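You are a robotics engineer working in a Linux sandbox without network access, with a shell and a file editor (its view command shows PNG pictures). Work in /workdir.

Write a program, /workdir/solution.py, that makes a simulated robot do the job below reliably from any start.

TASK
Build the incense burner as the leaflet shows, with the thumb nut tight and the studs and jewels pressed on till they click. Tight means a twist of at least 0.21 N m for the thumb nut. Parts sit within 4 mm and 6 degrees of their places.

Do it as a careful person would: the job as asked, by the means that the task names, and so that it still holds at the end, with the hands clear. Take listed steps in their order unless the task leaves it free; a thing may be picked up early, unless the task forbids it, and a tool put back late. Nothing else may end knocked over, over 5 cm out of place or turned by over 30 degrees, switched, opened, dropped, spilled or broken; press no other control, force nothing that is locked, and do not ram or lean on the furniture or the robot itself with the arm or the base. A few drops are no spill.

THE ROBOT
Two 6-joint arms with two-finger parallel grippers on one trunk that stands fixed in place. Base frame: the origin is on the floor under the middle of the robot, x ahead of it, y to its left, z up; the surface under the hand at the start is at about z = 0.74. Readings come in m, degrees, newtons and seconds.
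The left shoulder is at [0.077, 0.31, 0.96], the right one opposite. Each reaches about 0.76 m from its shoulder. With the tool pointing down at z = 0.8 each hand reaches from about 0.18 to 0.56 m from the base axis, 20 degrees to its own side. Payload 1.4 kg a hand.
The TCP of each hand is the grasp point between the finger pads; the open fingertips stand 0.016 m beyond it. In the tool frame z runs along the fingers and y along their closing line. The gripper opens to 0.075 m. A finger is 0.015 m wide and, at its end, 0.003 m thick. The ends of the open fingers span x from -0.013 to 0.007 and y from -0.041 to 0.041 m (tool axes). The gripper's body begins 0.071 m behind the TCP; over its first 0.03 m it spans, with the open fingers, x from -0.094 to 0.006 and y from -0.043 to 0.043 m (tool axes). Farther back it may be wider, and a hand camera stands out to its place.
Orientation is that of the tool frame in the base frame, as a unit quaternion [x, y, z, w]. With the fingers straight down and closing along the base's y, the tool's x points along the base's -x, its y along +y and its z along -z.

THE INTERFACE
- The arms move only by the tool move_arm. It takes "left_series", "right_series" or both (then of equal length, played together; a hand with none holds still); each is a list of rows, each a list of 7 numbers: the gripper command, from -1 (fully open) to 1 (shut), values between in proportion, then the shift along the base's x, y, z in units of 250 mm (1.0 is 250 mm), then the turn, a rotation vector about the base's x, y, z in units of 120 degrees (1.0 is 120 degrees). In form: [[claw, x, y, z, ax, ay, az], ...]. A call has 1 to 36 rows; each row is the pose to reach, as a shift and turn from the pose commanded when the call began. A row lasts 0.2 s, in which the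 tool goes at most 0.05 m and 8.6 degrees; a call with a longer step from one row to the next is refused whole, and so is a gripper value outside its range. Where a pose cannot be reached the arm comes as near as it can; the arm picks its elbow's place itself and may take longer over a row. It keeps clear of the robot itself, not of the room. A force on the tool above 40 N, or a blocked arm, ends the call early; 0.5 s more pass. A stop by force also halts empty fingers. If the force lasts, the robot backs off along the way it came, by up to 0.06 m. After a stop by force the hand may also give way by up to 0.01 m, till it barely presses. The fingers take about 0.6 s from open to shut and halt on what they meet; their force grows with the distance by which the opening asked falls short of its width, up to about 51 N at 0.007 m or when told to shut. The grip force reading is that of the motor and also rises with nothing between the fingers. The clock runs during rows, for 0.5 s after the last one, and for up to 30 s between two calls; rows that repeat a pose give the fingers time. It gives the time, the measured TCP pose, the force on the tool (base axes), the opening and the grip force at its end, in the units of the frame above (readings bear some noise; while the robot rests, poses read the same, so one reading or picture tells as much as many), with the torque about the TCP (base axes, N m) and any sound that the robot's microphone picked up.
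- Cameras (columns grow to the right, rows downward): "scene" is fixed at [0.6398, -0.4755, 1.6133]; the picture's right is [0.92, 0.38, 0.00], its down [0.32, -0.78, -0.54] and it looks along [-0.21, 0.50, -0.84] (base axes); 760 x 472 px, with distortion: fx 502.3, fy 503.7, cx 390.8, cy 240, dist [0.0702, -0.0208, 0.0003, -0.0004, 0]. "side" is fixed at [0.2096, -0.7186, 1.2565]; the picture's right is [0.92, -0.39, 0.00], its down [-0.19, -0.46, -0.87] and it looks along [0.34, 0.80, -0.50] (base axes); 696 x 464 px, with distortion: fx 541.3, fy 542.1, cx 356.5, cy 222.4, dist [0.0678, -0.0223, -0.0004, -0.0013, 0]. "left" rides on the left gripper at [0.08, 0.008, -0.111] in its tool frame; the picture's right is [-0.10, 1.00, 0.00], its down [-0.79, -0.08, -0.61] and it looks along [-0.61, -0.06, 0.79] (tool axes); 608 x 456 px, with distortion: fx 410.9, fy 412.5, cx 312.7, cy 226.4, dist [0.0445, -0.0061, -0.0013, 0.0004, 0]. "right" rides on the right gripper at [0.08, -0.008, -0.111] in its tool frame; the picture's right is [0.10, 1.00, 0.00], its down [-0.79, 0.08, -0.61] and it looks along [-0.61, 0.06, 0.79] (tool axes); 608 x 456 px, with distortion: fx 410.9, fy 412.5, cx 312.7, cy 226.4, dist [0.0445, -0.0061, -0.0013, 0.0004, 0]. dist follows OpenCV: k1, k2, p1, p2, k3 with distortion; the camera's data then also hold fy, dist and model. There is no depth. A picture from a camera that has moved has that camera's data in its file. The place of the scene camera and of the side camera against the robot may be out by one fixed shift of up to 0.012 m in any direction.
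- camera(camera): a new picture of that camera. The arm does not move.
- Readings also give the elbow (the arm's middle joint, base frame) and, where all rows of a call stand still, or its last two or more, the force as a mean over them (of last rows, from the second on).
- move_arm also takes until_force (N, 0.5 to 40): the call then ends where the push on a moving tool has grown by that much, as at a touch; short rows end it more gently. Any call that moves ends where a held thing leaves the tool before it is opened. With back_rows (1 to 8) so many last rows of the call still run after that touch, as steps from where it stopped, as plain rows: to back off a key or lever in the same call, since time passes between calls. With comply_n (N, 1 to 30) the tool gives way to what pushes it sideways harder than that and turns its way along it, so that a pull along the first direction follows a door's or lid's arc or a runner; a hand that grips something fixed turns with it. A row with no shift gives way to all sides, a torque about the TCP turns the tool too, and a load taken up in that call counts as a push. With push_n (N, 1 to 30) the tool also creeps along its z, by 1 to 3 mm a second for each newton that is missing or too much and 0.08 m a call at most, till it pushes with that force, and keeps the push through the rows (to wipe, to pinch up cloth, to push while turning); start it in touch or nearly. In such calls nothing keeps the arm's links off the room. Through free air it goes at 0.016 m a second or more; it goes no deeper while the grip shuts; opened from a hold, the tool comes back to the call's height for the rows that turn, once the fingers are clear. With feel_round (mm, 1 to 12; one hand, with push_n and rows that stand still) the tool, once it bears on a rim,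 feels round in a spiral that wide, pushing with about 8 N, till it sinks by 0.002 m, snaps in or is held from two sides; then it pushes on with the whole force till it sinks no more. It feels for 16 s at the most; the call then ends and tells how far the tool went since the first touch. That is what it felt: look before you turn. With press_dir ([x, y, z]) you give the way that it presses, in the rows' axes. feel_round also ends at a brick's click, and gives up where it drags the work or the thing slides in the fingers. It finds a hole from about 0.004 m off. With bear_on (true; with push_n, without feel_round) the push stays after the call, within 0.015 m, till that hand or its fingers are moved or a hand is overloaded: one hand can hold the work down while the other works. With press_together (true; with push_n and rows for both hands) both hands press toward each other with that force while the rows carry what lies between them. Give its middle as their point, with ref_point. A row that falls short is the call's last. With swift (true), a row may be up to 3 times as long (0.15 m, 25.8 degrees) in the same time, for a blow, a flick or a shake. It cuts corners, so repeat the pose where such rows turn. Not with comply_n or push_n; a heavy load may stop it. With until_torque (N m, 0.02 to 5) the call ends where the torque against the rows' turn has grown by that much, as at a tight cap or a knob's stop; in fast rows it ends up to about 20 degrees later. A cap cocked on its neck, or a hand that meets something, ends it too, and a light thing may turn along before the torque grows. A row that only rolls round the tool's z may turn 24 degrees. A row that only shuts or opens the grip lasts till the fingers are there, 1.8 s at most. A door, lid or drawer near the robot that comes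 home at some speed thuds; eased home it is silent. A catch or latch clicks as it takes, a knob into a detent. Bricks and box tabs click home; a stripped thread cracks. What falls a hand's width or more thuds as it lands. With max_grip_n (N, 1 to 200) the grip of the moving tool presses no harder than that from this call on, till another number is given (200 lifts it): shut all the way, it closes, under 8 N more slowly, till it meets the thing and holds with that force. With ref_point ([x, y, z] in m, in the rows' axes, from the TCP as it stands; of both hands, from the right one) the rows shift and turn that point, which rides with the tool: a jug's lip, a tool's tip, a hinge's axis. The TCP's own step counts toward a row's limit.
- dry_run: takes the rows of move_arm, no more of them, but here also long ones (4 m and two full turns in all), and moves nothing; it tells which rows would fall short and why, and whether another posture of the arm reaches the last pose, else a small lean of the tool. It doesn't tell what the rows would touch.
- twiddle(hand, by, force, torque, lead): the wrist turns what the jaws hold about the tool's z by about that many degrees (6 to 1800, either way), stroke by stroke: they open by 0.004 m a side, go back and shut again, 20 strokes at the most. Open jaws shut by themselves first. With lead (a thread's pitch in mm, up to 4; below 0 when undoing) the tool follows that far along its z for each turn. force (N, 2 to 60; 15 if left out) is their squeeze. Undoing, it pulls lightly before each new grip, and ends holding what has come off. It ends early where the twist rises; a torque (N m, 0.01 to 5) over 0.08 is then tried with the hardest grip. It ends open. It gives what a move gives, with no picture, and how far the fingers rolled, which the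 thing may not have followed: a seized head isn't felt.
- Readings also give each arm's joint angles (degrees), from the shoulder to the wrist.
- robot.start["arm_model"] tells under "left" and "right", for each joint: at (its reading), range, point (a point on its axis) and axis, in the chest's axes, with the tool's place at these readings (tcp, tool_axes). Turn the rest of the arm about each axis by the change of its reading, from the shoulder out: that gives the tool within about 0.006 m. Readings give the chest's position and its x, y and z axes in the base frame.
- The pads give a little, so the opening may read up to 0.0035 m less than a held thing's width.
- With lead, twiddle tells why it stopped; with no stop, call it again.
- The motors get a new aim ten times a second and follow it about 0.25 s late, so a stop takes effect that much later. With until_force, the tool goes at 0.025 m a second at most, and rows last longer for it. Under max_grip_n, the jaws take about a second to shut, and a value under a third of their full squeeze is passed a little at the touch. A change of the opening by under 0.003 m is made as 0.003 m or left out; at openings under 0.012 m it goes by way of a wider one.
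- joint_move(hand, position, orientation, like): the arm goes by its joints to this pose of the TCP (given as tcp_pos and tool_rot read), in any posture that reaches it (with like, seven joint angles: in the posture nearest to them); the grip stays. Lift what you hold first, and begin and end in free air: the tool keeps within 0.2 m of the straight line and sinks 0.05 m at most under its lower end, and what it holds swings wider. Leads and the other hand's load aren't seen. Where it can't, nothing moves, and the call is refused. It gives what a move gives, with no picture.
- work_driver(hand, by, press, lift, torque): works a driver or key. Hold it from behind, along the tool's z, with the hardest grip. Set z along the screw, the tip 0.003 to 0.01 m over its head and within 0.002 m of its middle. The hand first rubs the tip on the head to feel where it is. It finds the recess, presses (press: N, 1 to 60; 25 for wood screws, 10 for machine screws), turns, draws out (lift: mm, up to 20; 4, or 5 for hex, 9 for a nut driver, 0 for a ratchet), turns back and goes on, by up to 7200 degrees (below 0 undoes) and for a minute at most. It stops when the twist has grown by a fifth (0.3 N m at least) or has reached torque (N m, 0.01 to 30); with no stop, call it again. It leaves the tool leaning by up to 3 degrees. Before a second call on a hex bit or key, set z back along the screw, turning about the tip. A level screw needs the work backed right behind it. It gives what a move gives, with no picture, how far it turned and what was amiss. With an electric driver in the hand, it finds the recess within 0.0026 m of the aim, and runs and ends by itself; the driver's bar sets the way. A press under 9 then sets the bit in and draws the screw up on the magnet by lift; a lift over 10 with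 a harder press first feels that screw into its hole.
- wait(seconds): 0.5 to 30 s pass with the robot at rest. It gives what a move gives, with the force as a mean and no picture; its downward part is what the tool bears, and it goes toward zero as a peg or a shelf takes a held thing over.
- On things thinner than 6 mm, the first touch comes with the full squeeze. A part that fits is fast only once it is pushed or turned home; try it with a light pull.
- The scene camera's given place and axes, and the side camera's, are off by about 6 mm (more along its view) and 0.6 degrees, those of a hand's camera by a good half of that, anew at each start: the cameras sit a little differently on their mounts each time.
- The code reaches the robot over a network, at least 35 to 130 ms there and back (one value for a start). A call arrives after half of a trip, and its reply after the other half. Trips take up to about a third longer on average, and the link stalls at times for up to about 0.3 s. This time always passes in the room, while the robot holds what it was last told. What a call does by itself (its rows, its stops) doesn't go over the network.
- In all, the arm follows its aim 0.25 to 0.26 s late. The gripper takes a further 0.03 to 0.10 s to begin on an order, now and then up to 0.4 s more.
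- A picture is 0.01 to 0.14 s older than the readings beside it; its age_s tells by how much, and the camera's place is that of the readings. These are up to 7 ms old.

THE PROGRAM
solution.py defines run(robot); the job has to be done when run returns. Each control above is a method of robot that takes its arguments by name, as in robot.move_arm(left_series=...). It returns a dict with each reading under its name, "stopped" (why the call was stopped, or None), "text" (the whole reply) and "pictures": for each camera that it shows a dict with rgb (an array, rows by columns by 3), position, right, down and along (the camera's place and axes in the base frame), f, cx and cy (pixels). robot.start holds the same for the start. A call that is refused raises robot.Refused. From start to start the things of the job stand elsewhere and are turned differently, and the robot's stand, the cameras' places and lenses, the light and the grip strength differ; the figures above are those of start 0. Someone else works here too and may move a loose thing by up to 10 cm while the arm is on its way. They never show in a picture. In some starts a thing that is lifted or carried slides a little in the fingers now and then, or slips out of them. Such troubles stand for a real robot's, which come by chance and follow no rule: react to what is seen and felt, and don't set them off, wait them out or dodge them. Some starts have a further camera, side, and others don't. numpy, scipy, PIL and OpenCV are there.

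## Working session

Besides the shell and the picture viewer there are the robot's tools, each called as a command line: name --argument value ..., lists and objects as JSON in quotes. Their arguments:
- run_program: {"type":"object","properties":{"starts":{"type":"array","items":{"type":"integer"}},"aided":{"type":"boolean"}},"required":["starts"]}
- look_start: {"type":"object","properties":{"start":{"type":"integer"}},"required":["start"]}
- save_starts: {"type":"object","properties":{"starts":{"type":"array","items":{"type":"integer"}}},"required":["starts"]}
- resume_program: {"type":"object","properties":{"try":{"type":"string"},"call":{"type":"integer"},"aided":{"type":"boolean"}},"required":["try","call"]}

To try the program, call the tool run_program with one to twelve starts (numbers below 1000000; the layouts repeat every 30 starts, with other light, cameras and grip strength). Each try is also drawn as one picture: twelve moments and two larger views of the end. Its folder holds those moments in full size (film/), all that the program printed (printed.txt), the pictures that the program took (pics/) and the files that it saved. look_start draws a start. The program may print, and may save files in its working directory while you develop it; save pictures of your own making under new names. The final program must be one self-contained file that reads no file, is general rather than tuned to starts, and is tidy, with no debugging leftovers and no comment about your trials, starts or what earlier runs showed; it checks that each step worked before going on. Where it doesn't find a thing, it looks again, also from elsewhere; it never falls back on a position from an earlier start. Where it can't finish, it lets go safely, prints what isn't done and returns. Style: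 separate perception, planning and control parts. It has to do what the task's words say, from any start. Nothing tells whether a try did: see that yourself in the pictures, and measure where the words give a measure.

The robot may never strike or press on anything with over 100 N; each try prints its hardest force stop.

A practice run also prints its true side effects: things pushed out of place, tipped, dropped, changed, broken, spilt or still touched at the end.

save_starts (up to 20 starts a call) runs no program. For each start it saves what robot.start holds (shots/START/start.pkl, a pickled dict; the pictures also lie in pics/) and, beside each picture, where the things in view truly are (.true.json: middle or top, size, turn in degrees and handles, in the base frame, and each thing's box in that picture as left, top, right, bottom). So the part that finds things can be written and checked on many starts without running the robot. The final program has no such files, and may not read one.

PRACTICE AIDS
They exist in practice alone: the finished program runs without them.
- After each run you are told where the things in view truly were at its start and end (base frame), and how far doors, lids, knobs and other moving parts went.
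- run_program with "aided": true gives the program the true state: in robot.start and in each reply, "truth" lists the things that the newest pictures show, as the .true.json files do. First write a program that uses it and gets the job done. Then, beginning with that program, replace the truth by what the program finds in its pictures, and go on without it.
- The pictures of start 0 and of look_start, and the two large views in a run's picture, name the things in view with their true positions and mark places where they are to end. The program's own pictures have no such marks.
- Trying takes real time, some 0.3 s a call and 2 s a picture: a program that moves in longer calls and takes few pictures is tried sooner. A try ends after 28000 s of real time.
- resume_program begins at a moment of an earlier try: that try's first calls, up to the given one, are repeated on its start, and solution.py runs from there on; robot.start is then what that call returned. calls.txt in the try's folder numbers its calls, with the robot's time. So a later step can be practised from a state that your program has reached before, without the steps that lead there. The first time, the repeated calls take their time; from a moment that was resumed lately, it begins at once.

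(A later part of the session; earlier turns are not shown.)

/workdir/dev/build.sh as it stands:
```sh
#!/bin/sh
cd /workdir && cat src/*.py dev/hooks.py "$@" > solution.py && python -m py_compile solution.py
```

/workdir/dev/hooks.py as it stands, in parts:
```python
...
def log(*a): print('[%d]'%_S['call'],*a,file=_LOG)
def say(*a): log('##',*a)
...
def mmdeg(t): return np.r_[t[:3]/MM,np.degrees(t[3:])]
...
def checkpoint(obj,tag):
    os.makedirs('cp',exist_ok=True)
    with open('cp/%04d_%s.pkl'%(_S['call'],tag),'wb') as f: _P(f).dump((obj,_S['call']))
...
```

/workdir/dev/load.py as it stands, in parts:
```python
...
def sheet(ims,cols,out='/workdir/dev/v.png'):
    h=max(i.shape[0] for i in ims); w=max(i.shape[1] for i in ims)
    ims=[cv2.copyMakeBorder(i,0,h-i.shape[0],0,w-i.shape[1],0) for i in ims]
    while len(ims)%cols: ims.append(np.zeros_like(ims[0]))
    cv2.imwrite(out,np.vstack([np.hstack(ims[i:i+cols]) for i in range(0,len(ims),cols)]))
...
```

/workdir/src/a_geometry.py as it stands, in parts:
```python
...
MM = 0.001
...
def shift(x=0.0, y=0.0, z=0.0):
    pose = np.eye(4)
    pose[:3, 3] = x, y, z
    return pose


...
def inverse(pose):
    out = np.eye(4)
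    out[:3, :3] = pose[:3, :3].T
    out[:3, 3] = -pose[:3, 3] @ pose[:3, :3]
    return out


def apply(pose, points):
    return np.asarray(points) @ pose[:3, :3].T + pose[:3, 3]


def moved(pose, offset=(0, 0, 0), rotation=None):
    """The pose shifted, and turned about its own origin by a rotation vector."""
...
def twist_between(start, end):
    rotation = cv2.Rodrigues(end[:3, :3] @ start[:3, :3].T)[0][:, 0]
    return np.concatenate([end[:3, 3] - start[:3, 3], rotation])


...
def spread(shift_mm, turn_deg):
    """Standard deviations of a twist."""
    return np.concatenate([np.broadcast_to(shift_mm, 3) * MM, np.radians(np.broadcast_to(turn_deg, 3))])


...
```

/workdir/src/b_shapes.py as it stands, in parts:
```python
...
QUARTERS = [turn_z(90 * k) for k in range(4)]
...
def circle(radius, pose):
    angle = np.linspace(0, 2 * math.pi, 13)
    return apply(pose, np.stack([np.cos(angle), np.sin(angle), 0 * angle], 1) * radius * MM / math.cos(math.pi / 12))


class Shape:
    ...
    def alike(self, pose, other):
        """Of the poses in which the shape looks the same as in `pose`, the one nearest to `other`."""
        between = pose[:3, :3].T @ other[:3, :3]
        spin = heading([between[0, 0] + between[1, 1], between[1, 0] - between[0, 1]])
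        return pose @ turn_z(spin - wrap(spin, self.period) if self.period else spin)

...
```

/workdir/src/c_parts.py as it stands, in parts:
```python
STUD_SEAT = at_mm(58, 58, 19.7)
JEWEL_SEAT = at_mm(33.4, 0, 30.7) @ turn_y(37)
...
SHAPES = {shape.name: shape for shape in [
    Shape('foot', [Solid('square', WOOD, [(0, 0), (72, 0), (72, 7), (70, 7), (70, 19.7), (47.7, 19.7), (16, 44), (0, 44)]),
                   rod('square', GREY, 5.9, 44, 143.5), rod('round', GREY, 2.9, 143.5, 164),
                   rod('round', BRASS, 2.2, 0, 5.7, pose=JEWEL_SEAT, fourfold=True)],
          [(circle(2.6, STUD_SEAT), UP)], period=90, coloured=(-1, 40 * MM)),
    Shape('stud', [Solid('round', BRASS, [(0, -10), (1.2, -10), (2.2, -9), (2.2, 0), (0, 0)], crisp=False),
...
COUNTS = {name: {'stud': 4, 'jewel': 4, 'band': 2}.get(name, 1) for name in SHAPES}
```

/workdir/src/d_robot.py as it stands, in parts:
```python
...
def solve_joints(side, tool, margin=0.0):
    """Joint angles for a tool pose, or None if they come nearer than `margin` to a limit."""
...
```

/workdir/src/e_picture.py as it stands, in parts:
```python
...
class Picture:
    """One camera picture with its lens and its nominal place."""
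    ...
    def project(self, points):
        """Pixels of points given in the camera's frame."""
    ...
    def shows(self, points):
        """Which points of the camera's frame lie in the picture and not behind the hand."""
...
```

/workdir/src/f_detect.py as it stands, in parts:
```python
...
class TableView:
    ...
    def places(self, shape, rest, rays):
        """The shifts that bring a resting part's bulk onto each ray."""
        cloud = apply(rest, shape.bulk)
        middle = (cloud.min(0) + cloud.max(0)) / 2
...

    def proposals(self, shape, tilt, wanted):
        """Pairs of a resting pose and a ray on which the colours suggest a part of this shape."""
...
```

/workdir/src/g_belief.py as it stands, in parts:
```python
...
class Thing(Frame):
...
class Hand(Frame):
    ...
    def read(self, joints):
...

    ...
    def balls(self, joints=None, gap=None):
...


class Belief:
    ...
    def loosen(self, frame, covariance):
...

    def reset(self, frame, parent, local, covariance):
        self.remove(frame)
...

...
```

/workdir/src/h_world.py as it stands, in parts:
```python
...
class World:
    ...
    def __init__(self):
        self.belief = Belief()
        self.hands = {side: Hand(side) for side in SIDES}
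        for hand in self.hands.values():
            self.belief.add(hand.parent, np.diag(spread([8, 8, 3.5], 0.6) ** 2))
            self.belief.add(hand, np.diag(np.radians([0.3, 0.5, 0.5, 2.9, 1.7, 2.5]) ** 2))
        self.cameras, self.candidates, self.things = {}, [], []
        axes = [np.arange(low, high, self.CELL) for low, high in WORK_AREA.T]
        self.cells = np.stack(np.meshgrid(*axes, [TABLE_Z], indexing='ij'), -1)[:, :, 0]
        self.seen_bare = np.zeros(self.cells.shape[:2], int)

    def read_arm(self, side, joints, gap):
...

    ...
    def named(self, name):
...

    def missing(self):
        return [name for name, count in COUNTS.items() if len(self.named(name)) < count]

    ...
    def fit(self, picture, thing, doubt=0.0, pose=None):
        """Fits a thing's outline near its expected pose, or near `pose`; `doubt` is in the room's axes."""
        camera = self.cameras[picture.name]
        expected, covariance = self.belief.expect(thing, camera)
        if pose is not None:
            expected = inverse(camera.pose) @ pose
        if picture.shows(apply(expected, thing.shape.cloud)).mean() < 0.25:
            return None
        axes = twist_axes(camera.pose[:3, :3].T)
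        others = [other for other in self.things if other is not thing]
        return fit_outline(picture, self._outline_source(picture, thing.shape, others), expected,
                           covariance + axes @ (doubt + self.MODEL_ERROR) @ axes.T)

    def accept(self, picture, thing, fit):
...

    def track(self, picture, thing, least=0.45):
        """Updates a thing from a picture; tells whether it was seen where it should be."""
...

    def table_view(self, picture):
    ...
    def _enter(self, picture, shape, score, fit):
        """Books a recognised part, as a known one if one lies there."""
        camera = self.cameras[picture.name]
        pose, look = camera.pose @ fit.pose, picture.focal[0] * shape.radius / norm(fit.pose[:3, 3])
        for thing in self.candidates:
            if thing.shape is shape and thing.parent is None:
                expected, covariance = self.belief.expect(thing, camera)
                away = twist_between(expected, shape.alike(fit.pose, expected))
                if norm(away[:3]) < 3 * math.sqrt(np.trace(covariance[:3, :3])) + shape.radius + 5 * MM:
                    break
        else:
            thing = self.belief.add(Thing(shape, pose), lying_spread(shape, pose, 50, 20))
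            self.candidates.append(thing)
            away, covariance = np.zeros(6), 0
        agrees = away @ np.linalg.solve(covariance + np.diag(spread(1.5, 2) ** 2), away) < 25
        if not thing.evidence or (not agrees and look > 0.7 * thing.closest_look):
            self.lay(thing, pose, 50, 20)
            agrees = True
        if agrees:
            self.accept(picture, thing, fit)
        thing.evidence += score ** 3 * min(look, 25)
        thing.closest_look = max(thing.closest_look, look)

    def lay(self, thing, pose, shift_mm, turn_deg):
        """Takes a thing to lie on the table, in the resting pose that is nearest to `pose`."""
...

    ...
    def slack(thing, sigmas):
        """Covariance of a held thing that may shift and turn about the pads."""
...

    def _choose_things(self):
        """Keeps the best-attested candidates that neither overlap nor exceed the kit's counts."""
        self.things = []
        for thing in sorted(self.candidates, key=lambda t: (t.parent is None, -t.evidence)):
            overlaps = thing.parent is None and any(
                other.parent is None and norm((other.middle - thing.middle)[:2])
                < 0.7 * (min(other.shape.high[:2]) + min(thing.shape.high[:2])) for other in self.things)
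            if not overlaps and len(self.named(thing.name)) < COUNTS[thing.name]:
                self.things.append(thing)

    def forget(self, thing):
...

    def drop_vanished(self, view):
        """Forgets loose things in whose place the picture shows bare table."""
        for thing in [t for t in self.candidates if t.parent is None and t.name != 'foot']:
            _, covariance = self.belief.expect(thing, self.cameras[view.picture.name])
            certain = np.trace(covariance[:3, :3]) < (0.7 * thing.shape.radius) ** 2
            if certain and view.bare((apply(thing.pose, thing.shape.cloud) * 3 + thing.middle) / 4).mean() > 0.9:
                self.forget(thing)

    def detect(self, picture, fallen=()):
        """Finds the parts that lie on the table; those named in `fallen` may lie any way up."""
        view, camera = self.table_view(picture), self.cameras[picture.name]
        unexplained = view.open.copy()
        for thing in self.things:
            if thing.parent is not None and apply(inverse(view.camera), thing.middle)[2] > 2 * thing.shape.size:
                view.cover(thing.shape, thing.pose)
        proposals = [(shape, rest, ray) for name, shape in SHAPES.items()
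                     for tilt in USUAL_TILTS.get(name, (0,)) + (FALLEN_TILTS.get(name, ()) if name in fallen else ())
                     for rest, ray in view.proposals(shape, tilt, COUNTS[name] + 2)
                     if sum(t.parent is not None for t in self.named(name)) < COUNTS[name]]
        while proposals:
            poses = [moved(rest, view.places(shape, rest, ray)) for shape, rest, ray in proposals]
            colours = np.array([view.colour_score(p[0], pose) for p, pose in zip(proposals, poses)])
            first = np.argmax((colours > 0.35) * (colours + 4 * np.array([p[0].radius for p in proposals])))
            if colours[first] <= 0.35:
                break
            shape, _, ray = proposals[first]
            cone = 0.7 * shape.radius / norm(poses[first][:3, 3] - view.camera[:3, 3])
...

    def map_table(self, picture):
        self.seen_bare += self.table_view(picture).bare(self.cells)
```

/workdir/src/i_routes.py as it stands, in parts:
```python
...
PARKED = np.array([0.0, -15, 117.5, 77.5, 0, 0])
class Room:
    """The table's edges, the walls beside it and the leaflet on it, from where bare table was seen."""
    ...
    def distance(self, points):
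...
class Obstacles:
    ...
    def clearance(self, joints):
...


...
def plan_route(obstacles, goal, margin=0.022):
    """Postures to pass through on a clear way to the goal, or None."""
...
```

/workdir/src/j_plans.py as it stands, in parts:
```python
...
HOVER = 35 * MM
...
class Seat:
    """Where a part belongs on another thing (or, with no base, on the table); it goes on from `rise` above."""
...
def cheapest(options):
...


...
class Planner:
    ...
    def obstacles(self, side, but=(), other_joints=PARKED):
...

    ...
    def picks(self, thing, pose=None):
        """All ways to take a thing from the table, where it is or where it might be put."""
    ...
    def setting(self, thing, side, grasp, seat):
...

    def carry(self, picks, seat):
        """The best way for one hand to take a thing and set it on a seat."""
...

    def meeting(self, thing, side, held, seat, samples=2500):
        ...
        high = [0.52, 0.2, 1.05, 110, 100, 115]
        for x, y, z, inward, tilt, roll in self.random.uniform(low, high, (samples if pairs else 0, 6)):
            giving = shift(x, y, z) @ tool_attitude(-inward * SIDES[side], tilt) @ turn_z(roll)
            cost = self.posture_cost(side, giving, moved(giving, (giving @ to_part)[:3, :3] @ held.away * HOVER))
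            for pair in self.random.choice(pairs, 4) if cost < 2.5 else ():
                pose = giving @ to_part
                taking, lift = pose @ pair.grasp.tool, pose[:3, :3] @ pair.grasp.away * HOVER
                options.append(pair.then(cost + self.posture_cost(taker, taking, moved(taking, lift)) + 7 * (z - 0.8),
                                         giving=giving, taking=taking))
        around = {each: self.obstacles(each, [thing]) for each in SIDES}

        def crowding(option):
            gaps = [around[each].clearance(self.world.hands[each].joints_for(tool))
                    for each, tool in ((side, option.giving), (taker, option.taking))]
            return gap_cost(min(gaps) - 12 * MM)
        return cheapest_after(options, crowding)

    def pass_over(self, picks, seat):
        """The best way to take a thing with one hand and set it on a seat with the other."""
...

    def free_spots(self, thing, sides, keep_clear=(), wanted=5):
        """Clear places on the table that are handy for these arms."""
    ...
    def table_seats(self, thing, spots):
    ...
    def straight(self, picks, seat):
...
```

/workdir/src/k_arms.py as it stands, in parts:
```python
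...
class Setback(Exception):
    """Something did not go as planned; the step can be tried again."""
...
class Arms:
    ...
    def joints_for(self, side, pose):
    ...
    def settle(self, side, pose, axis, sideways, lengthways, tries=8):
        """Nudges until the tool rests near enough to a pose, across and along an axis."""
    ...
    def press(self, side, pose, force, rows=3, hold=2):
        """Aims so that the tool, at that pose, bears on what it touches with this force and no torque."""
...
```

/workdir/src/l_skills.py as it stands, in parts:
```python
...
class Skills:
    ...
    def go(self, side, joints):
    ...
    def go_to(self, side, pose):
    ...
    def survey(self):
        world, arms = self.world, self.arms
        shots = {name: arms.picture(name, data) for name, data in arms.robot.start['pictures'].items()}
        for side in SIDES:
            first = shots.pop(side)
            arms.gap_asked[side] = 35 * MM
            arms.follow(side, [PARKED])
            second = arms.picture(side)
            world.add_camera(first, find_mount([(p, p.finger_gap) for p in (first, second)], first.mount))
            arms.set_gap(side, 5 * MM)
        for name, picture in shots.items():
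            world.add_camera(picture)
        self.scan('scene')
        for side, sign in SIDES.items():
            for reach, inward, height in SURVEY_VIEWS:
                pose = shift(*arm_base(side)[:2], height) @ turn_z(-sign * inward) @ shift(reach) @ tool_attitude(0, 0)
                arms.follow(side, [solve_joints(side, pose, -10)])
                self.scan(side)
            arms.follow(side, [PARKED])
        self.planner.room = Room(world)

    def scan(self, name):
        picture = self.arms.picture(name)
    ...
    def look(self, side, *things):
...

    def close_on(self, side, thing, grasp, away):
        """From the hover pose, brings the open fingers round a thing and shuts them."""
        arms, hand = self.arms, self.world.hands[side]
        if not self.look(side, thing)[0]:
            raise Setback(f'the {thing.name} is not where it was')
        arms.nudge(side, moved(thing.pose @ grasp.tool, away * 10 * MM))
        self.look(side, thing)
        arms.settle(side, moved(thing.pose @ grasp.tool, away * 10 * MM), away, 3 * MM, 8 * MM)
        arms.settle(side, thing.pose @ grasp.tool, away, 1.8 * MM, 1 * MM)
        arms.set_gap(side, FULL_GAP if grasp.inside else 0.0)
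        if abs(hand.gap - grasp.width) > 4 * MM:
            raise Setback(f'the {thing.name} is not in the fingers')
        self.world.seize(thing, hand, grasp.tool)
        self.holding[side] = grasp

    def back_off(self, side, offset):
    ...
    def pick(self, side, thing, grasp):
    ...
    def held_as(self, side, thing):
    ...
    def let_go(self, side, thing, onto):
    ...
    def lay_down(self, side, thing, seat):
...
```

```bash
cd /workdir && tail -12 runs/010_start9/log.txt | cut -c1-250; cut -c1-200 runs/010_start44/log.txt | grep -v "allow" | head -170
```

```text
         ~~~~~~~~~~^^^^^^^^^^^^^^^
  File "solution.py", line 2004, in experiment
    say('clear',t.name,o.cost);k.pick(o.side,t,o.grasp);k.lay_down(o.side,t,o.seat)
                               ~~~~~~^^^^^^^^^^^^^^^^^^
  File "solution.py", line 1870, in pick
    self.close_on(side, thing, grasp, away)
    ~~~~~~~~~~~~~^^^^^^^^^^^^^^^^^^^^^^^^^^
  File "solution.py", line 1850, in close_on
    raise Setback(f'the {thing.name} is not where it was')
<run_path>.Setback: the stud is not where it was

[27] cpu 21
[3]      gap l 5.0 -> 6.1 0.0
[6]      gap r 5.0 -> 6.1 0.0
[25] ## [('strip', 71), ('lid', 51), ('foot', 44), ('capital', 36), ('neck', 31), ('liner', 25), ('body', 24), ('washer', 19), ('jewel', 17), ('jewel', 15), ('band', 12), ('grate', 12), ('bead', 12), 
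[25] ## clear neck 0.0023242201948589
[27]     fit left neck n178 sup 0.71 surprise 0.5 [-0.9  0.4  0.1  0.  -0.  -0. ]
[28]       nudge l [ 0.2  1.1 25.9] -> [ 0.5 -0.8  0.3 -0.  -0.3 -0.1] F [0.6, 0.4, 1.3]
[29]     fit left neck n179 sup 0.71 surprise 1.1 [ 0.6 -0.2 -0.1  0.  -0.  -0. ]
[30]       nudge l [-0.  -0.6 10.4] -> [-1.6 -0.   0.4  0.   0.  -0.1] F [-0.7, -0.2, -0.4]
[31]      gap l 0.0 -> 53.2 57.7
[32]       nudge l [  0.   0. -35.] -> [-1.6  0.5 -4.1  0.2  0.3  0. ] F [-0.8, 0.8, -2.1]
[33]     fit left neck n166 sup 0.73 surprise 0.5 [-0.2 -0.1  0.  -0.4  0.3  0. ]
[35]       nudge l [ 1.5 -1.9 33.4] -> [ 0.3 -0.   0.9 -0.2 -0.2  0.1] F [-1.9, -0.3, 0.3]
[36]       nudge l [ 0.3 -0.   7.9] -> [0.6 0.7 2.5 0.2 0.  0.1] F [0.2, -1.0, 0.5]
[37]      gap l 63.4 -> 63.1 0.0
[38]       nudge l [ -0.1   0.3 -35. ] -> [-1.1 -0.  -7.3 -0.1  0.5 -0.2] F [-0.1, 0.5, -1.0]
[39]     fit left neck n180 sup 0.76 surprise 0.4 [-0.8 -0.1  0.2  0.1 -0.  -0. ]
[39] ## clear jewel 0.0027670239574945623
[41]     fit left jewel n230 sup 0.59 surprise 0.5 [ 0.8 -0.2  0.5 -0.1 -0.1  0. ]
[42]       nudge l [-0.6  0.5 27.9] -> [ 1.  -0.4  2.1 -0.3 -0.4 -0. ] F [-0.6, -1.0, 1.4]
[43]     fit left jewel n232 sup 0.66 surprise 0.8 [ 0.   0.4  0.  -0.1 -0.   0. ]
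[44]       nudge l [ 1.  -0.8 12.1] -> [-0.6  0.4 -0.2 -0.2 -0.2  0.1] F [-0.2, -0.4, 0.1]
[45]      gap l 0.0 -> 14.1 57.6
[46]       nudge l [ -0.  -0. -35.] -> [-0.7 -0.5 -3.5  0.1  0.2 -0.1] F [1.5, -0.9, -0.7]
[47]     fit left jewel n170 sup 0.66 surprise 0.9 [ 0.5 -0.3 -0.2 -0.1 -0.7  0. ]
[49]       nudge l [ 1.3 -0.5 33.9] -> [-0.2 -0.   0.9  0.2  0.1  0.1] F [-0.6, 0.2, 1.0]
[50]       nudge l [-0.2 -0.   7.9] -> [ 0.1  0.6  2.4  0.2 -0.   0.1] F [-0.2, 0.0, 2.8]
[51]      gap l 23.8 -> 24.3 0.0
[52]       nudge l [ -0.   -0.2 -35. ] -> [-2.6 -0.2 -4.6  0.2  0.4  0. ] F [0.8, -0.2, -0.7]
[53]     fit left jewel n231 sup 0.71 surprise 0.3 [-0.7 -0.4  0.2 -0.  -0.1 -0. ]
[53] ## foot 0.27404466704290203
[55]     fit left foot n112 sup 0.76 surprise 1.2 [-2.3  0.8 -1.8  0.1  0.2  0. ]
[56]       nudge l [ 2.7 -0.7 55.2] -> [ 0.6  1.2 -2.4  0.5  0.4  0.2] F [0.7, -0.8, -0.3]
[57]     fit left foot n202 sup 0.71 surprise 1.3 [ 0.6  0.1  0.8 -0.   0.1  0. ]
[58]       nudge l [0.  1.  6.8] -> [-1.1  0.3 -1.   0.2  0.3 -0.2] F [6.3, -3.8, 0.1]
[59]      gap l 0.0 -> 11.8 58.3
[60]       nudge l [ -0.  -0. -35.] -> [ -6.    3.1 -11.6   1.    1.8  -0. ] F [-2.8, 1.9, -4.9]
[61]     fit left foot n204 sup 0.71 surprise 1.0 [-0.  -0.6  0.4 -0.2  0.2  0. ]
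[63]       nudge l [-1.2  0.3 68. ] -> [ 0.3  0.8  3.2 -0.7 -0.7 -0. ] F [-0.9, -0.9, -3.0]
[64]       nudge l [ 0.3  0.8 10.2] -> [ 1.  -0.   2.9 -0.2 -0.2 -0. ] F [-0.3, -0.3, -4.0]
[65]      gap l 19.8 -> 19.8 0.0
[66]       nudge l [  0.    0.3 -70. ] -> [ 2.3 -3.   1.9 -0.6 -0.7 -0.1] F [0.3, 0.7, -1.4]
[67]     fit left foot None
[67] ## stud 5.9290936025548255 right
[70]     fit right stud n173 sup 0.75 surprise 1.1 [-1.6 -1.2 -1.5 -0.  -0.  -0. ]
[71]       nudge r [-4.2 -2.  28.1] -> [ 1.1 -0.8 -0.6  0.1 -0.1 -0.2] F [-2.2, 0.1, 0.7]
[72]     fit right stud n172 sup 0.78 surprise 1.9 [ 0.2  0.8 -0.  -0.  -0.2 -0.1]
[73]       nudge r [-0.  -2.6  9.3] -> [ 1.6 -0.8  1.3  0.2 -0.4  0.1] F [-2.1, -1.1, 0.3]
[74]       nudge r [ 1.6 -0.8  1.3] -> [ 1.7  1.   0.6 -0.   0.3  0.1] F [-0.6, 0.4, 1.3]
[75]       nudge r [1.7 1.  0.6] -> [ 1.9  1.2  0.2  0.1 -0.7 -0.3] F [1.2, -0.3, 2.1]
[76]       nudge r [1.9 1.2 0.2] -> [ 0.4  1.2  0.6  0.  -0.1 -0.2] F [4.7, -0.1, 0.4]
[77]      gap r 0.0 -> 3.4 58.0
[78]       nudge r [  3.6   3.8 -34.6] -> [-3.4  1.5 -7.5  0.   0.9  0.3] F [-4.3, 0.7, 0.1]
[79]     fit right stud n110 sup 0.84 surprise 3.4 [-0.6  1.3 -0.7 -1.5 -1.9 -0.5]
[81]     fit right stud n105 sup 0.89 surprise 1.3 [-0.   0.   0.1 -0.4 -0.4 -0.9]
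[84]     fit left stud n95 sup 0.83 surprise 1.7 [-3.6 -2.9 -1.2 -0.2 -0.1 -0.2]
[85]       nudge l [ 2.  26.7 -6.3] -> [-1.9 -0.2 -1.8 -0.2  0.1 -0.3] F [0.2, 1.3, 0.3]
[86]     fit left stud n106 sup 0.77 surprise 1.0 [ 0.1 -0.5  0.1 -0.2 -0.2 -0.5]
[87]       nudge l [-2.3  9.7 -5.3] -> [ 0.4  1.   0.  -0.   0.2  0.2] F [-4.3, 2.8, 0.3]
[88]      gap l 0.0 -> 12.2 57.9
[89]      gap r 10.4 -> 10.3 0.1
[90]       nudge r [ -0.3  32.6 -12.6] -> [-0.7  2.   0.5  0.1  0.3  0.3] F [-1.0, -0.9, 2.6]
[91]     fit left stud n73 sup 0.76 surprise 1.2 [ 0.1 -1.1  0.8  0.7 -0.1 -0.3]
[95]     fit left foot n219 sup 0.10 surprise 2.6 [ 8.2 -6.   1.1 -0.4 -0.   2.2]
[95]     fit left stud n61 sup 0.85 surprise 3.4 [ 1.4  0.1 -1.7  1.5 -5.4  0. ]
[96]       nudge l [ 1.1 -1.  11. ] -> [ 0.5  0.8 -0.2  0.2 -0.1  0.1] F [0.7, -2.0, -0.3]
[97]     fit left foot n149 sup 0.14 surprise 3.1 [12.  -4.6  0.7  0.1 -0.5  2. ]
[97]     fit left stud n60 sup 0.94 surprise 1.9 [ 0.3 -0.2 -0.8  0.4 -2.  -0. ]
[98]       nudge l [-0.3  1.   1.7] -> [-1.1  0.2 -1.  -0.1  0.1 -0.3] F [-0.7, -0.4, 0.1]
[99]       nudge l [-1.1  0.2 -1. ] -> [ 0.2 -0.3  0.  -0.1  0.1 -0.3] F [-1.1, -0.3, 0.8]
[99]    AT [-0.3 -0.1 12.5  0.1  0.1 -0. ]
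[100]      press l [-0. -0. -4.] -> [ 9.8  0.  -9.5  0.5 -2.6 -0.3] F [-1.1, 0.1, 0.9] gap 12.2
[100]    AT [  0.3 -10.8  -9.7  -2.6  -0.5   0. ]
[101]      press l [ -0.  -0. -12.] -> [ 12.8   1.  -15.2   0.9  -3.5  -0.6] F [-2.1, 0.5, 7.7] gap 12.2
[101]    AT [  1.4 -14.2 -15.4  -3.5  -0.9  -0. ]
[102]      press l [ -0.  -0. -28.] -> [ 13.7   2.1 -17.2   1.2  -4.1  -0.8] F [0.1, -0.6, 24.4] gap 12.2
[102]    AT [  2.6 -15.3 -17.5  -4.1  -1.1   0. ]
[103]      press l [-0. -0. -0.] -> [-0.6 -2.5  3.8 -0.1  0.6  0.4] F [-0.1, 1.5, 1.3] gap 12.2
[103]    AT [  0.1 -14.5 -13.7  -3.5  -1.1  -0. ]
[104]     fit left foot n140 sup 0.09 surprise 1.8 [ 6.6  0.4  0.6  0.3 -0.3  0.3]
[105]      gap l 22.0 -> 22.0 0.0
[106]       nudge l [  0.   0. -30.] -> [-1.3  1.2 -3.9  0.   0.1  0.1] F [-0.2, 0.0, -1.4]
[107]     fit left foot n159 sup 0.18 surprise 4.9 [11.5  0.6  8.4 -0.4 -0.   1.4]
[107]     fit left stud None
[107]    AT [  0.1 -14.5 -13.7  -3.5  -1.1  -0. ]
[107] ## jewel 0.6886017561403796 left
[109]     fit left jewel n230 sup 0.70 surprise 2.5 [ 0.3  5.7 -0.6  0.4 -0.   0. ]
[110]       nudge l [ 0.6 -5.6 26.5] -> [ 1.8 -0.6  3.3 -0.3 -0.5 -0.5] F [0.0, -0.2, 0.8]
[111]     fit left jewel n232 sup 0.70 surprise 0.5 [ 0.1 -0.   0.3 -0.  -0.1 -0. ]
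[112]       nudge l [ 1.8 -0.6 13. ] -> [-0.2 -0.2 -0.6 -0.  -0.1 -0.3] F [-0.2, -0.4, 0.3]
[113]      gap l 0.0 -> 14.1 57.6
[114]       nudge l [  0.   0. -35.] -> [-1.6  0.4 -4.4 -0.   0.5  0.1] F [-0.3, 0.9, -1.5]
[115]     fit left jewel n170 sup 0.65 surprise 1.3 [-0.5  0.1 -0.8 -0.2  0.2  0. ]
[117]     fit left foot n247 sup 0.19 surprise 3.8 [ 9.   6.4 -1.2  0.9 -0.1  1.4]
[117]     fit left jewel n170 sup 0.68 surprise 0.2 [ 0.1 -0.1 -0.1 -0.   0.1 -0. ]
[118]       nudge l [ 2.2  8.  13.6] -> [-0.   0.9 -0.6 -0.   0.1  0.5] F [0.2, 0.1, 0.5]
[119]     fit left foot n220 sup 0.23 surprise 3.1 [ 6.8  9.4  0.5 -0.1 -0.1  1.3]
[119]     fit left jewel n170 sup 0.69 surprise 0.3 [ 0.  -0.1 -0.1 -0.   0.1 -0.1]
[120]       nudge l [0.  2.4 1.4] -> [-0.1 -0.4 -0.1 -0.3  0.   0.2] F [0.3, 1.0, 0.2]
[120]    AT [-0.4  0.1  7.9 -0.1  0.3 -0. ]
[121]      press l [-0.  -2.4 -3.2] -> [-0.7 -0.6  1.2  0.1 -0.3 -0.1] F [0.3, 0.0, 1.2] gap 14.1
[121]    AT [-1.2  0.6  0.6 -0.2 -0.1  0. ]
[122]      press l [-0.  -7.2 -9.6] -> [-2.  -5.3 -4.4  0.1 -0.7 -0.8] F [-0.7, 0.6, 3.3] gap 14.1
[122]    AT [-1.6  2.  -6.7 -0.1 -0.1 -0. ]
[123]      press l [ -0.  -16.9 -22.4] -> [ -3.3 -17.9  -5.6  -2.1  -1.2  -1.9] F [0.6, 1.8, 8.3] gap 14.1
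[123]    AT [-11.6   3.3 -15.3   0.2   2.1   0. ]
[124]      press l [-0. -0. -0.] -> [-2.6 -0.3  2.1 -0.1  0.7  0.1] F [0.1, 0.0, -1.3] gap 14.1
[124]    AT [-13.2   6.1 -13.8   0.6   2.2  -0. ]
[125]     fit left foot n176 sup 0.19 surprise 3.0 [ 2.8  5.4  2.8 -0.8  0.2 -1.5]
[126]      gap l 23.8 -> 23.9 0.0
[127]       nudge l [ -0.  -18.1 -24. ] -> [ 1.   0.7 -1.4  0.3 -0.3  0. ] F [0.2, 0.9, -0.5]
[128]     fit left foot n237 sup 0.15 surprise 3.2 [ 8.   5.1  2.8 -0.6  0.3  1.3]
[128]     fit left jewel None
[128]    AT [-13.2   6.1 -13.8   0.6   2.2  -0. ]
[128] cpu 31
```

```bash
cd /workdir && ls runs/010_start44/pics | grep png | tr '\n' ' '; cat dev/mont.py; grep fit runs/010_start9/log.txt
```

```text
000_left.png 000_right.png 000_scene.png 000_side.png 002_left.png 006_right.png 008_scene.png 010_left.png 013_left.png 015_left.png 018_left.png 022_right.png 025_right.png 028_right.png 030_right.png 035_left.png 037_left.png 042_left.png 049_left.png 051_left.png 054_left.png 058_left.png 066_left.png 068_left.png 071_left.png 075_left.png 083_left.png 087_right.png 089_right.png 097_right.png 099_right.png 103_left.png 105_left.png 111_left.png 116_left.png 118_left.png 126_left.png 129_left.png 132_left.png 134_left.png 138_left.png 140_left.png 143_left.png 150_left.png 153_left.png import sys,cv2,numpy as np
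# usage: mont.py out cols scale crop(x0,y0,x1,y1|-) files...
out,cols,sc,crop=sys.argv[1],int(sys.argv[2]),float(sys.argv[3]),sys.argv[4]
ims=[]
for f in sys.argv[5:]:
    im=cv2.imread(f)
    if crop!='-':
        x0,y0,x1,y1=map(int,crop.split(',')); im=im[y0:y1,x0:x1]
    im=cv2.resize(im,None,fx=sc,fy=sc,interpolation=cv2.INTER_CUBIC if sc>1 else cv2.INTER_AREA)
    cv2.putText(im,f.split('/')[-1][:-4],(3,14),0,0.5,(0,255,255),1)
    ims.append(im)
h=max(i.shape[0] for i in ims); w=max(i.shape[1] for i in ims)
ims=[cv2.copyMakeBorder(i,0,h-i.shape[0],0,w-i.shape[1],0) for i in ims]
while len(ims)%cols: ims.append(np.zeros_like(ims[0]))
cv2.imwrite(out,np.vstack([np.hstack(ims[i:i+cols]) for i in range(0,len(ims),cols)]))
[27]     fit left stud n171 sup 0.30 surprise 2.2 [-2.5 -1.6  0.4 -0.   0.   3.8]
```

View /workdir/runs/010_start44/film.png

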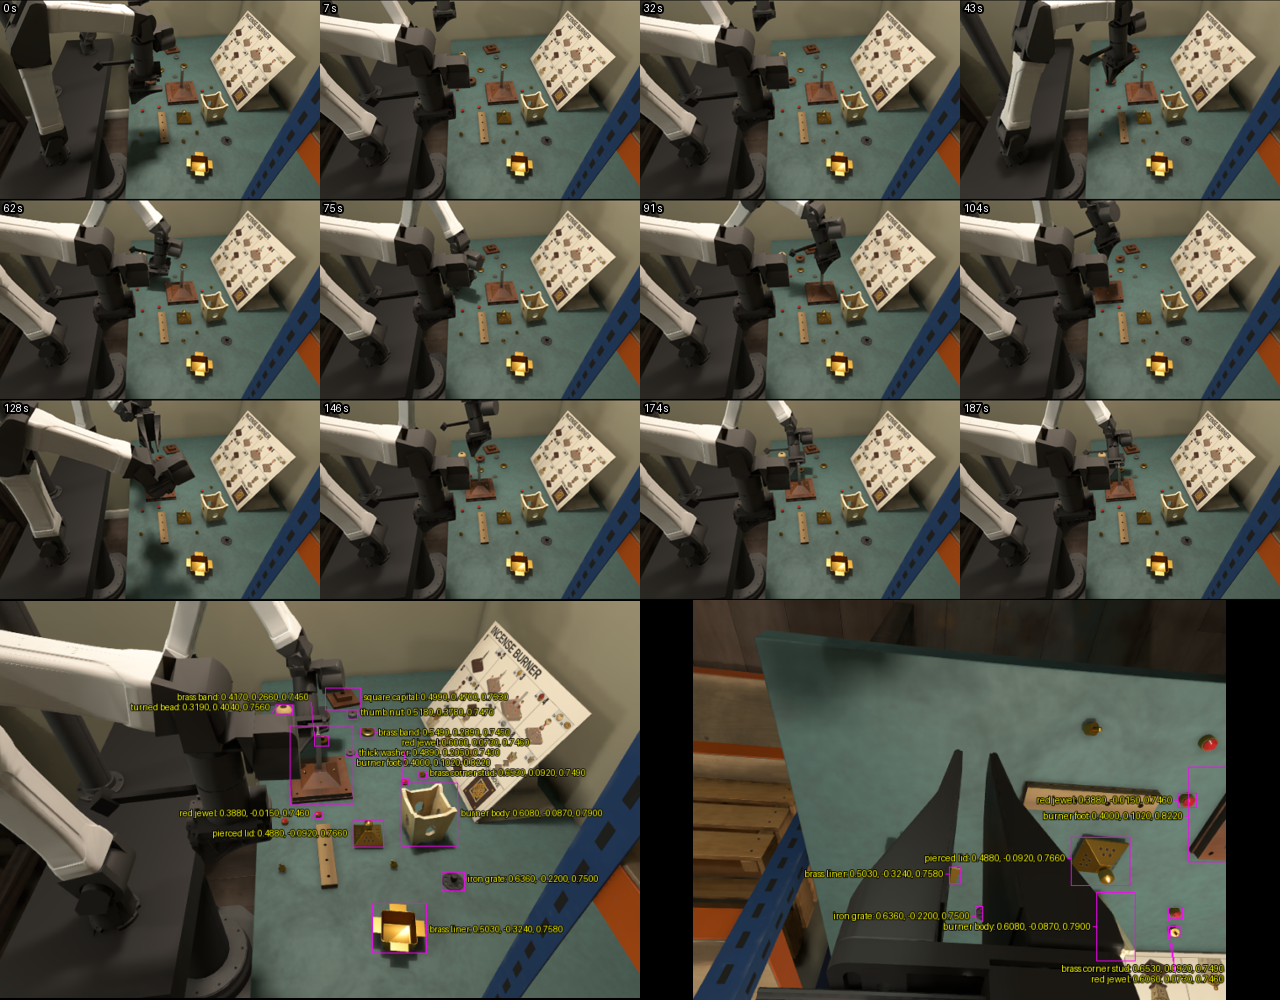

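```bash
cd /workdir && R=runs/010_start44/pics; python dev/mont.py dev/v.png 4 .55 - $R/075_left.png $R/083_left.png $R/087_right.png $R/097_right.png $R/099_right.png $R/103_left.png $R/116_left.png $(ls runs/010_start9/pics/*png | tail -1)
```

```text
(no output)
```

View /workdir/dev/v.png

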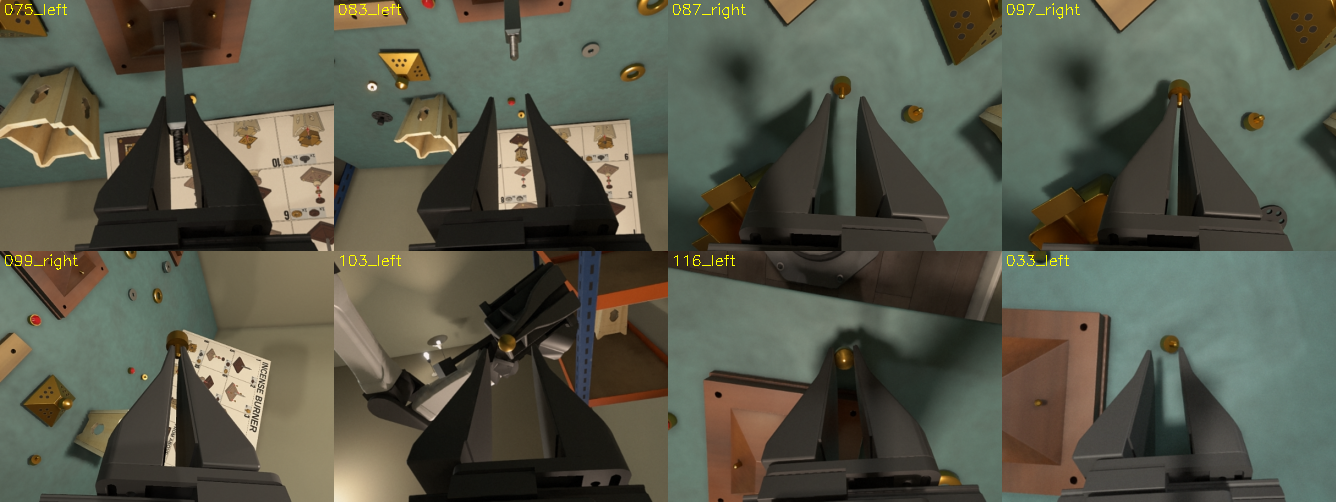

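```bash
cd /workdir && ls runs/010_start44/film; sed -n 80,95p runs/010_start44/calls.txt | tr '\n' ';'; F=$(ls runs/010_start44/film/* | sed -n 8,10p); python dev/mont.py dev/v.png 3 .8 - $F; cat > dev/t7.py <<'E'
exec(open('dev/load.py').read())
M=pickle.load(open('runs/010_start44/moves.pkl','rb'))
for side,a0,r0,a1,r1,n,who,F in M:
    if who=='follow': print(side,n,r0[:3,3]*1000,r1[:3,3]*1000,(r1-a1)[:3,3]*1000,solve_joints(side,r1,-20).round(),F)
E
python dev/t7.py | tail -8
```

```text
00_0s.png
01_7s.png
02_32s.png
03_43s.png
04_62s.png
05_75s.png
06_91s.png
07_104s.png
08_128s.png
09_146s.png
10_174s.png
11_187s.png
80 123.6 s move_arm;81 123.7 s camera;82 128.5 s move_arm;83 130.1 s move_arm;84 130.3 s camera;85 131.8 s move_arm;86 131.9 s camera;87 133.0 s move_arm;88 134.2 s move_arm;89 135.5 s move_arm;90 137.1 s move_arm;91 137.3 s camera;92 140.8 s move_arm;93 145.8 s move_arm;94 148.5 s move_arm;95 148.6 s camera;left 10 [342.4  80.8 954.3] [223.  299.5 983.6] [ 3.15 -0.5   3.35] [ -0. -15. 116.  78.   0.  -1.] [0.2, -0.4, -0.4]
right 12 [ 221.4 -299.3  981.6] [ 467.8 -219.7  801.1] [-3.05 -0.41  1.82] [ 0. 56. 69. 64. 18. 41.] [-2.9, 0.2, 0.3]
right 10 [ 465.3 -217.7  791.8] [ 362.8 -109.8 1035.9] [ 1.52 -2.1   0.72] [  5.   4. 115.  33.  60.  54.] [0.9, -1.4, 0.2]
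left 25 [223.1 299.5 983.5] [ 364.1  -48.4 1025.7] [-0.95  0.51  1.37] [-32.  11. 132. -57. -55.   6.] [-0.2, 0.7, 0.7]
right 14 [ 360.5 -140.8 1049.4] [ 221.1 -301.6  979.5] [ 1.25 -1.6  -0.75] [ -1. -15. 117.  77.   0.  -1.] [0.2, -0.2, 1.0]
left 30 [ 361.9  -84.5 1035.9] [284.6 141.6 806.3] [ 2.35 -1.54  1.49] [-24.  34. 108.  53. -11. -32.] [-0.1, -0.3, 0.5]
left 10 [297.2 143.4 792.1] [362.3 213.5 794.1] [ 0.96 -0.38  0.88] [-17.  31. 110.  38.   1.   3.] [0.2, -1.4, -0.6]
left 10 [359.  220.2 786.8] [342.6 145.7 802.8] [2.4  1.55 4.94] [-11.  27. 122.  22. -35.  -8.] [-0.3, -0.6, 0.6]
```

View /workdir/dev/v.png

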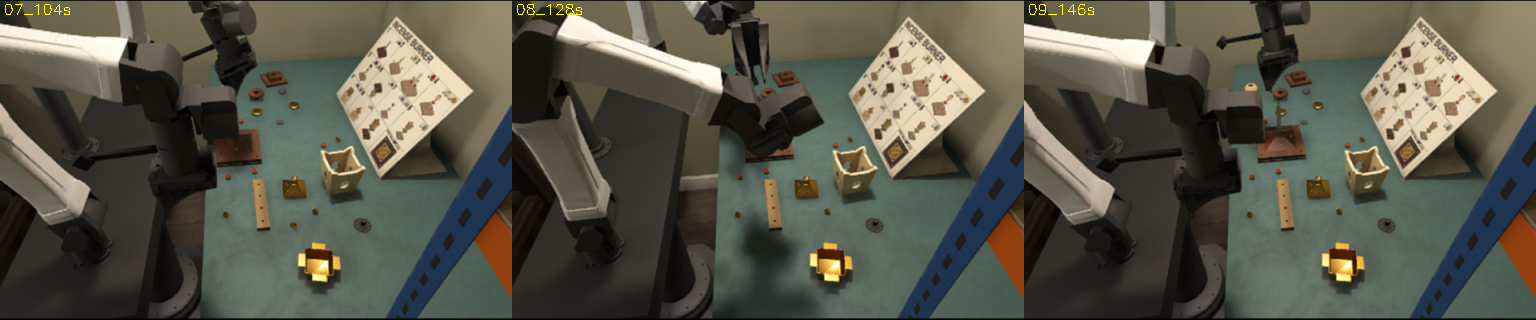

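```bash
cd /workdir && cat > dev/t7.py <<'E'
exec(open('dev/load.py').read())
import json
ims=[]
for n in ('083_left','087_right','099_right'):
    d=json.load(open(f'runs/010_start44/pics/{n}.json'));im=cv2.imread(f'runs/010_start44/pics/{n}.png');d['rgb']=im[...,::-1];p=Picture('x',d)
    for c,col in (((.34,.09),(0,255,0)),((.40,.102),(0,0,255))):
        for u in p.project(apply(inverse(p.nominal)@shift(*c,.74),SHAPES['foot'].cloud)): cv2.circle(im,tuple(u.astype(int)),2,col,-1)
    ims.append(cv2.resize(im,None,fx=.7,fy=.7))
sheet(ims,3)
E
python dev/t7.py
```

```text
(no output)
```

View /workdir/dev/v.png

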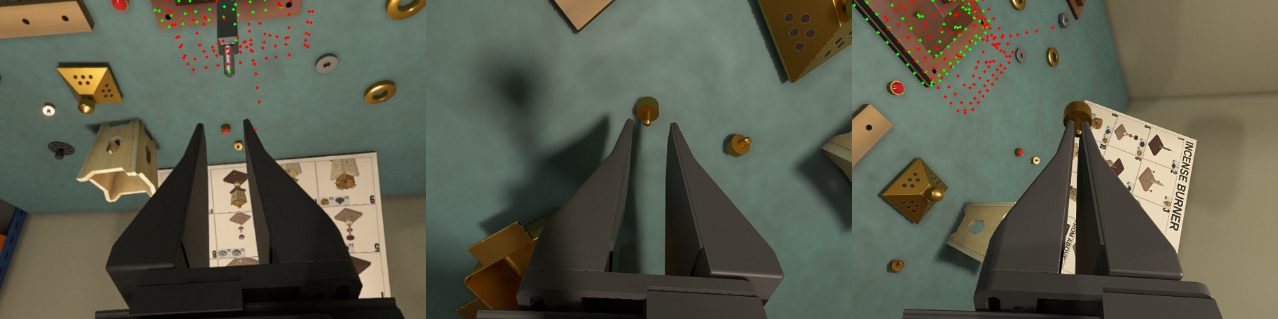

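```bash
cd /workdir && cat >> dev/load.py <<'E'
def restore(path):
    class U(pickle.Unpickler):
        def persistent_load(s,i): return SHAPES[i[1]] if i[0]=='shape' else None if i[0]=='robot' else globals()[i[1]]
    return U(open(glob.glob(path)[0],'rb')).load()[0]
E
cat > dev/t7.py <<'E'
exec(open('dev/load.py').read())
k=restore('runs/010_start44/cp/*sited.pkl');w=k.world
w.read_arm('left',PARKED,.028);w.read_arm('right',np.array([5.,4,115,33,60,54]),.003)
g=np.array([-32.,11,132,-57,-55,6]);R=[PARKED]+plan_route(k.planner.obstacles('left',other_joints=None),g);print(R)
f=w.named('foot')[0]
for a,b in zip(R,R[1:]):
    for u in np.linspace(0,1,9):
        B=w.hands['left'].balls(a+(b-a)*u);d=f.shape.distance(apply(inverse(f.pose),B[:,:3]))-B[:,3];print(u,d.min()*1000,d.argmin()-len(B),B[d.argmin()]*1000)
E
python dev/t7.py
```

```text
[array([  0. , -15. , 117.5,  77.5,   0. ,   0. ]), array([-31.84,   0.98, 119.78, -34.8 , -55.17,   5.99]), array([-32.,  11., 132., -57., -55.,   6.])]
0.0 202.78556456363134 -71 [215.06 282.29 964.79   1.41]
0.125 167.1471534519729 -71 [272.62 247.17 956.08   1.41]
0.25 125.68332287713433 -69 [328.77 204.52 961.92   1.41]
0.375 96.19367279718293 -71 [362.3  157.81 973.56   1.41]
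0.5 102.46063049263053 -71 [387.99 108.16 995.96   1.41]
0.625 117.80654239586433 -9 [ 307.32  188.29 1008.76   28.  ]
0.75 93.95684931922631 -9 [ 333.2   153.44 1009.07   28.  ]
0.875 87.11234744753311 -9 [ 352.37  116.14 1014.9    28.  ]
1.0 96.98963927365911 -9 [ 363.89   77.88 1025.44   28.  ]
0.0 96.98963927365911 -9 [ 363.89   77.88 1025.44   28.  ]
0.125 85.74029266290486 -9 [ 365.53   76.89 1013.73   28.  ]
0.25 74.59304732662956 -9 [ 366.69   76.18 1002.08   28.  ]
0.375 63.55852285874178 -9 [367.37  75.76 990.54  28.  ]
0.5 52.649571706324366 -9 [367.59  75.63 979.12  28.  ]
0.625 41.883180966260646 -9 [367.34  75.78 967.86  28.  ]
0.75 31.284613751084393 -9 [366.66  76.2  956.77  28.  ]
0.875 20.897556853159287 -9 [365.53  76.88 945.89  28.  ]
1.0 10.81326113078233 -9 [363.98  77.83 935.24  28.  ]
```

```bash
cd /workdir
python - <<'E'
p='/workdir/src/h_world.py';s=open(p).read()
s=s.replace("""        self.cameras, self.candidates, self.things = {}, [], []
""","""        self.cameras, self.candidates, self.things = {}, [], []
        self.foot = None
""")
s=s.replace("""    def missing(self):""","""    def is_loose(self, thing):
        return thing.parent is None and thing is not self.foot

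    def missing(self):""")
s=s.replace("""            if thing.shape is shape and thing.parent is None:""","""            if thing.shape is shape and self.is_loose(thing):""")
s=s.replace("""key=lambda t: (t.parent is None, -t.evidence)):
            overlaps = thing.parent is None and any(""","""key=lambda t: (self.is_loose(t), -t.evidence)):
            overlaps = self.is_loose(thing) and any(""")
s=s.replace("""[t for t in self.candidates if t.parent is None and t.name != 'foot']""","""list(filter(self.is_loose, self.candidates))""")
s=s.replace("""            if thing.parent is not None and apply(inverse(view.camera), thing.middle)[2] > 2 * thing.shape.size:""",
"""            if not self.is_loose(thing) and apply(inverse(view.camera), thing.middle)[2] > thing.shape.size:""")
s=s.replace("if sum(t.parent is not None for t in self.named(name)) < COUNTS[name]]","if sum(not self.is_loose(t) for t in self.named(name)) < COUNTS[name]]")
s=s.replace("""        if picture.shows(apply(expected, thing.shape.cloud)).mean() < 0.25:""","""        if picture.shows(apply(expected, thing.shape.cloud)).mean() < 0.15:""")
s=s.replace("""    def map_table(self, picture):""","""    def find_foot(self, picture):
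        \"\"\"Looks all over a picture for the foot, which may bear parts by now; tells whether it was found.\"\"\"
        foot, view, last = self.foot, self.table_view(picture), self.foot.pose
        found = []
        for rest, ray in view.proposals(foot.shape, 0, 3):
            self.lay(foot, foot.shape.alike(moved(rest, view.places(foot.shape, rest, ray)), last), 12, 7)
            found.append((self.fit(picture, foot), foot.pose))
        found = [(fit, pose) for fit, pose in found if fit is not None and fit.merit > 0.45]
        fit, pose = max(found, key=lambda entry: entry[0].merit, default=(None, last))
        self.lay(foot, pose, 12, 7)
        if fit is not None:
            self.accept(picture, foot, fit)
        return fit is not None

    def map_table(self, picture):""")
open(p,'w').write(s)

p='/workdir/src/l_skills.py';s=open(p).read()
s=s.replace("""        self.planner.room = Room(world)
""","""        self.planner.room = Room(world)
        world.foot = world.named('foot')[0]
""")
s=s.replace("""    def close_on(self, side, thing, grasp, away):""","""    def confirm(self, side, thing, *others):
        \"\"\"Makes sure that a thing is where it should be; if not, books what the picture shows instead.\"\"\"
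        world, picture = self.world, self.arms.picture(side)
        if not world.track(picture, thing):
            if thing is world.foot:
                world.find_foot(picture) or world.find_foot(self.arms.picture('scene'))
            elif world.is_loose(thing):
                world.forget(thing)
                world.detect(picture)
            raise Setback(f'the {thing.name} is not where it was')
        return [world.track(picture, other) for other in others]

    def close_on(self, side, thing, grasp, away):""")
s=s.replace("""        if not self.look(side, thing)[0]:
            raise Setback(f'the {thing.name} is not where it was')
""","""        self.confirm(side, thing)
""")
open(p,'w').write(s)
p='/workdir/src/j_plans.py';s=open(p).read()
s=s.replace("""                                         giving=giving, taking=taking))""","""                                         giving=giving, taking=taking, lift=lift))""")
s=s.replace("""            gaps = [around[each].clearance(self.world.hands[each].joints_for(tool))
                    for each, tool in ((side, option.giving), (taker, option.taking))]""","""            stops = [(side, option.giving), (side, moved(option.giving, -option.lift)),
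                     (taker, option.taking), (taker, moved(option.taking, option.lift))]
            gaps = [around[each].clearance(self.world.hands[each].joints_for(tool)) for each, tool in stops]""")
open(p,'w').write(s)
E
cat > dev/x1.py <<'E'
def hover(k,side,t,seat,gate):
    s=k.planner.setting(t,side,k.held_as(side,t),seat)
    k.go_to(side,moved(s.tool,s.lift))
    at=lambda h:seat.pose@shift(z=h*MM)@s.spin@inverse(t.local)
    k.world.belief.loosen(t,k.world.slack(t,spread([.3,.05,.3],[.2,1,.2])))
    k.confirm(side,seat.base,t)
    k.arms.settle(side,at(gate+5),seat.away,1.5*MM,2*MM)
    k.look(side,seat.base,t)
    k.arms.settle(side,at(gate+2.5),seat.away,.7*MM,1.5*MM)
    return at
def where(t,seat): log('   AT',mmdeg(twist_between(np.eye(4),t.shape.alike(inverse(seat.pose)@t.pose,np.eye(4)))))
def retry(f):
    for i in range(3):
        try: return f()
        except Setback as e: say('setback',e)
    raise Setback('gave up')
def site(k):
    w=k.world;P=k.planner;foot=w.foot;s=P.site(foot)
    for t in s.in_the_way:
        pk=P.picks(t);o=cheapest(P.carry(pk,st) for st in P.table_seats(t,P.free_spots(t,[cheapest(pk).side],[Thing(foot.shape,s.pose)],3)))
        say('clear',t.name,o.cost);k.pick(o.side,t,o.grasp);k.lay_down(o.side,t,o.seat)
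    o=P.carry(P.picks(foot),Seat('foot',None,s.pose,HOVER*2));say('foot',o.cost)
    k.pick(o.side,foot,o.grasp);k.lay_down(o.side,foot,o.seat)
def fetch(k,seat):
    w=k.world;P=k.planner
    o=cheapest(P.straight(P.picks(t),seat) for t in w.named(seat.name) if t.evidence>3 and w.is_loose(t));t=o.thing;side=o.side;say(seat.name,o.cost,side)
    k.pick(side,t,o.grasp)
    if o.passes: side=k.pass_over(side,t,seat)
    return side,t
def begin(robot):
    k=Skills(robot);k.survey();w=k.world
    say([(t.name,round(float(t.evidence))) for t in w.things if t.evidence<8],w.missing());checkpoint(k,'surveyed')
    retry(lambda:site(k));checkpoint(k,'sited');return k
def experiment(robot):
    k=begin(robot);w=k.world;foot=w.foot
    for n,L,gate in (('stud',QUARTERS[1]@STUD_SEAT,10),('stud',STUD_SEAT,10),('jewel',QUARTERS[1]@JEWEL_SEAT,5.7),('jewel',JEWEL_SEAT,5.7)):
        seat=Seat(n,foot,L,(gate+16)*MM)
        side,t=retry(lambda:fetch(k,seat))
        at=retry(lambda:hover(k,side,t,seat,gate));where(t,seat);checkpoint((k,side,t,seat,at(0)),n)
        for F in (3,10,18,28,0):
            k.arms.press(side,at(0) if F else w.hands[side].pose,-seat.away*F);where(t,seat)
        k.look(side,foot)
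        k.let_go(side,t,foot);k.back_off(side,seat.away*.03);w.belief.reset(t,foot,L,np.diag(spread(3,3)**2));k.look(side,foot,t);where(t,seat)
E
dev/build.sh dev/x1.py
```

```text
(no output)
```

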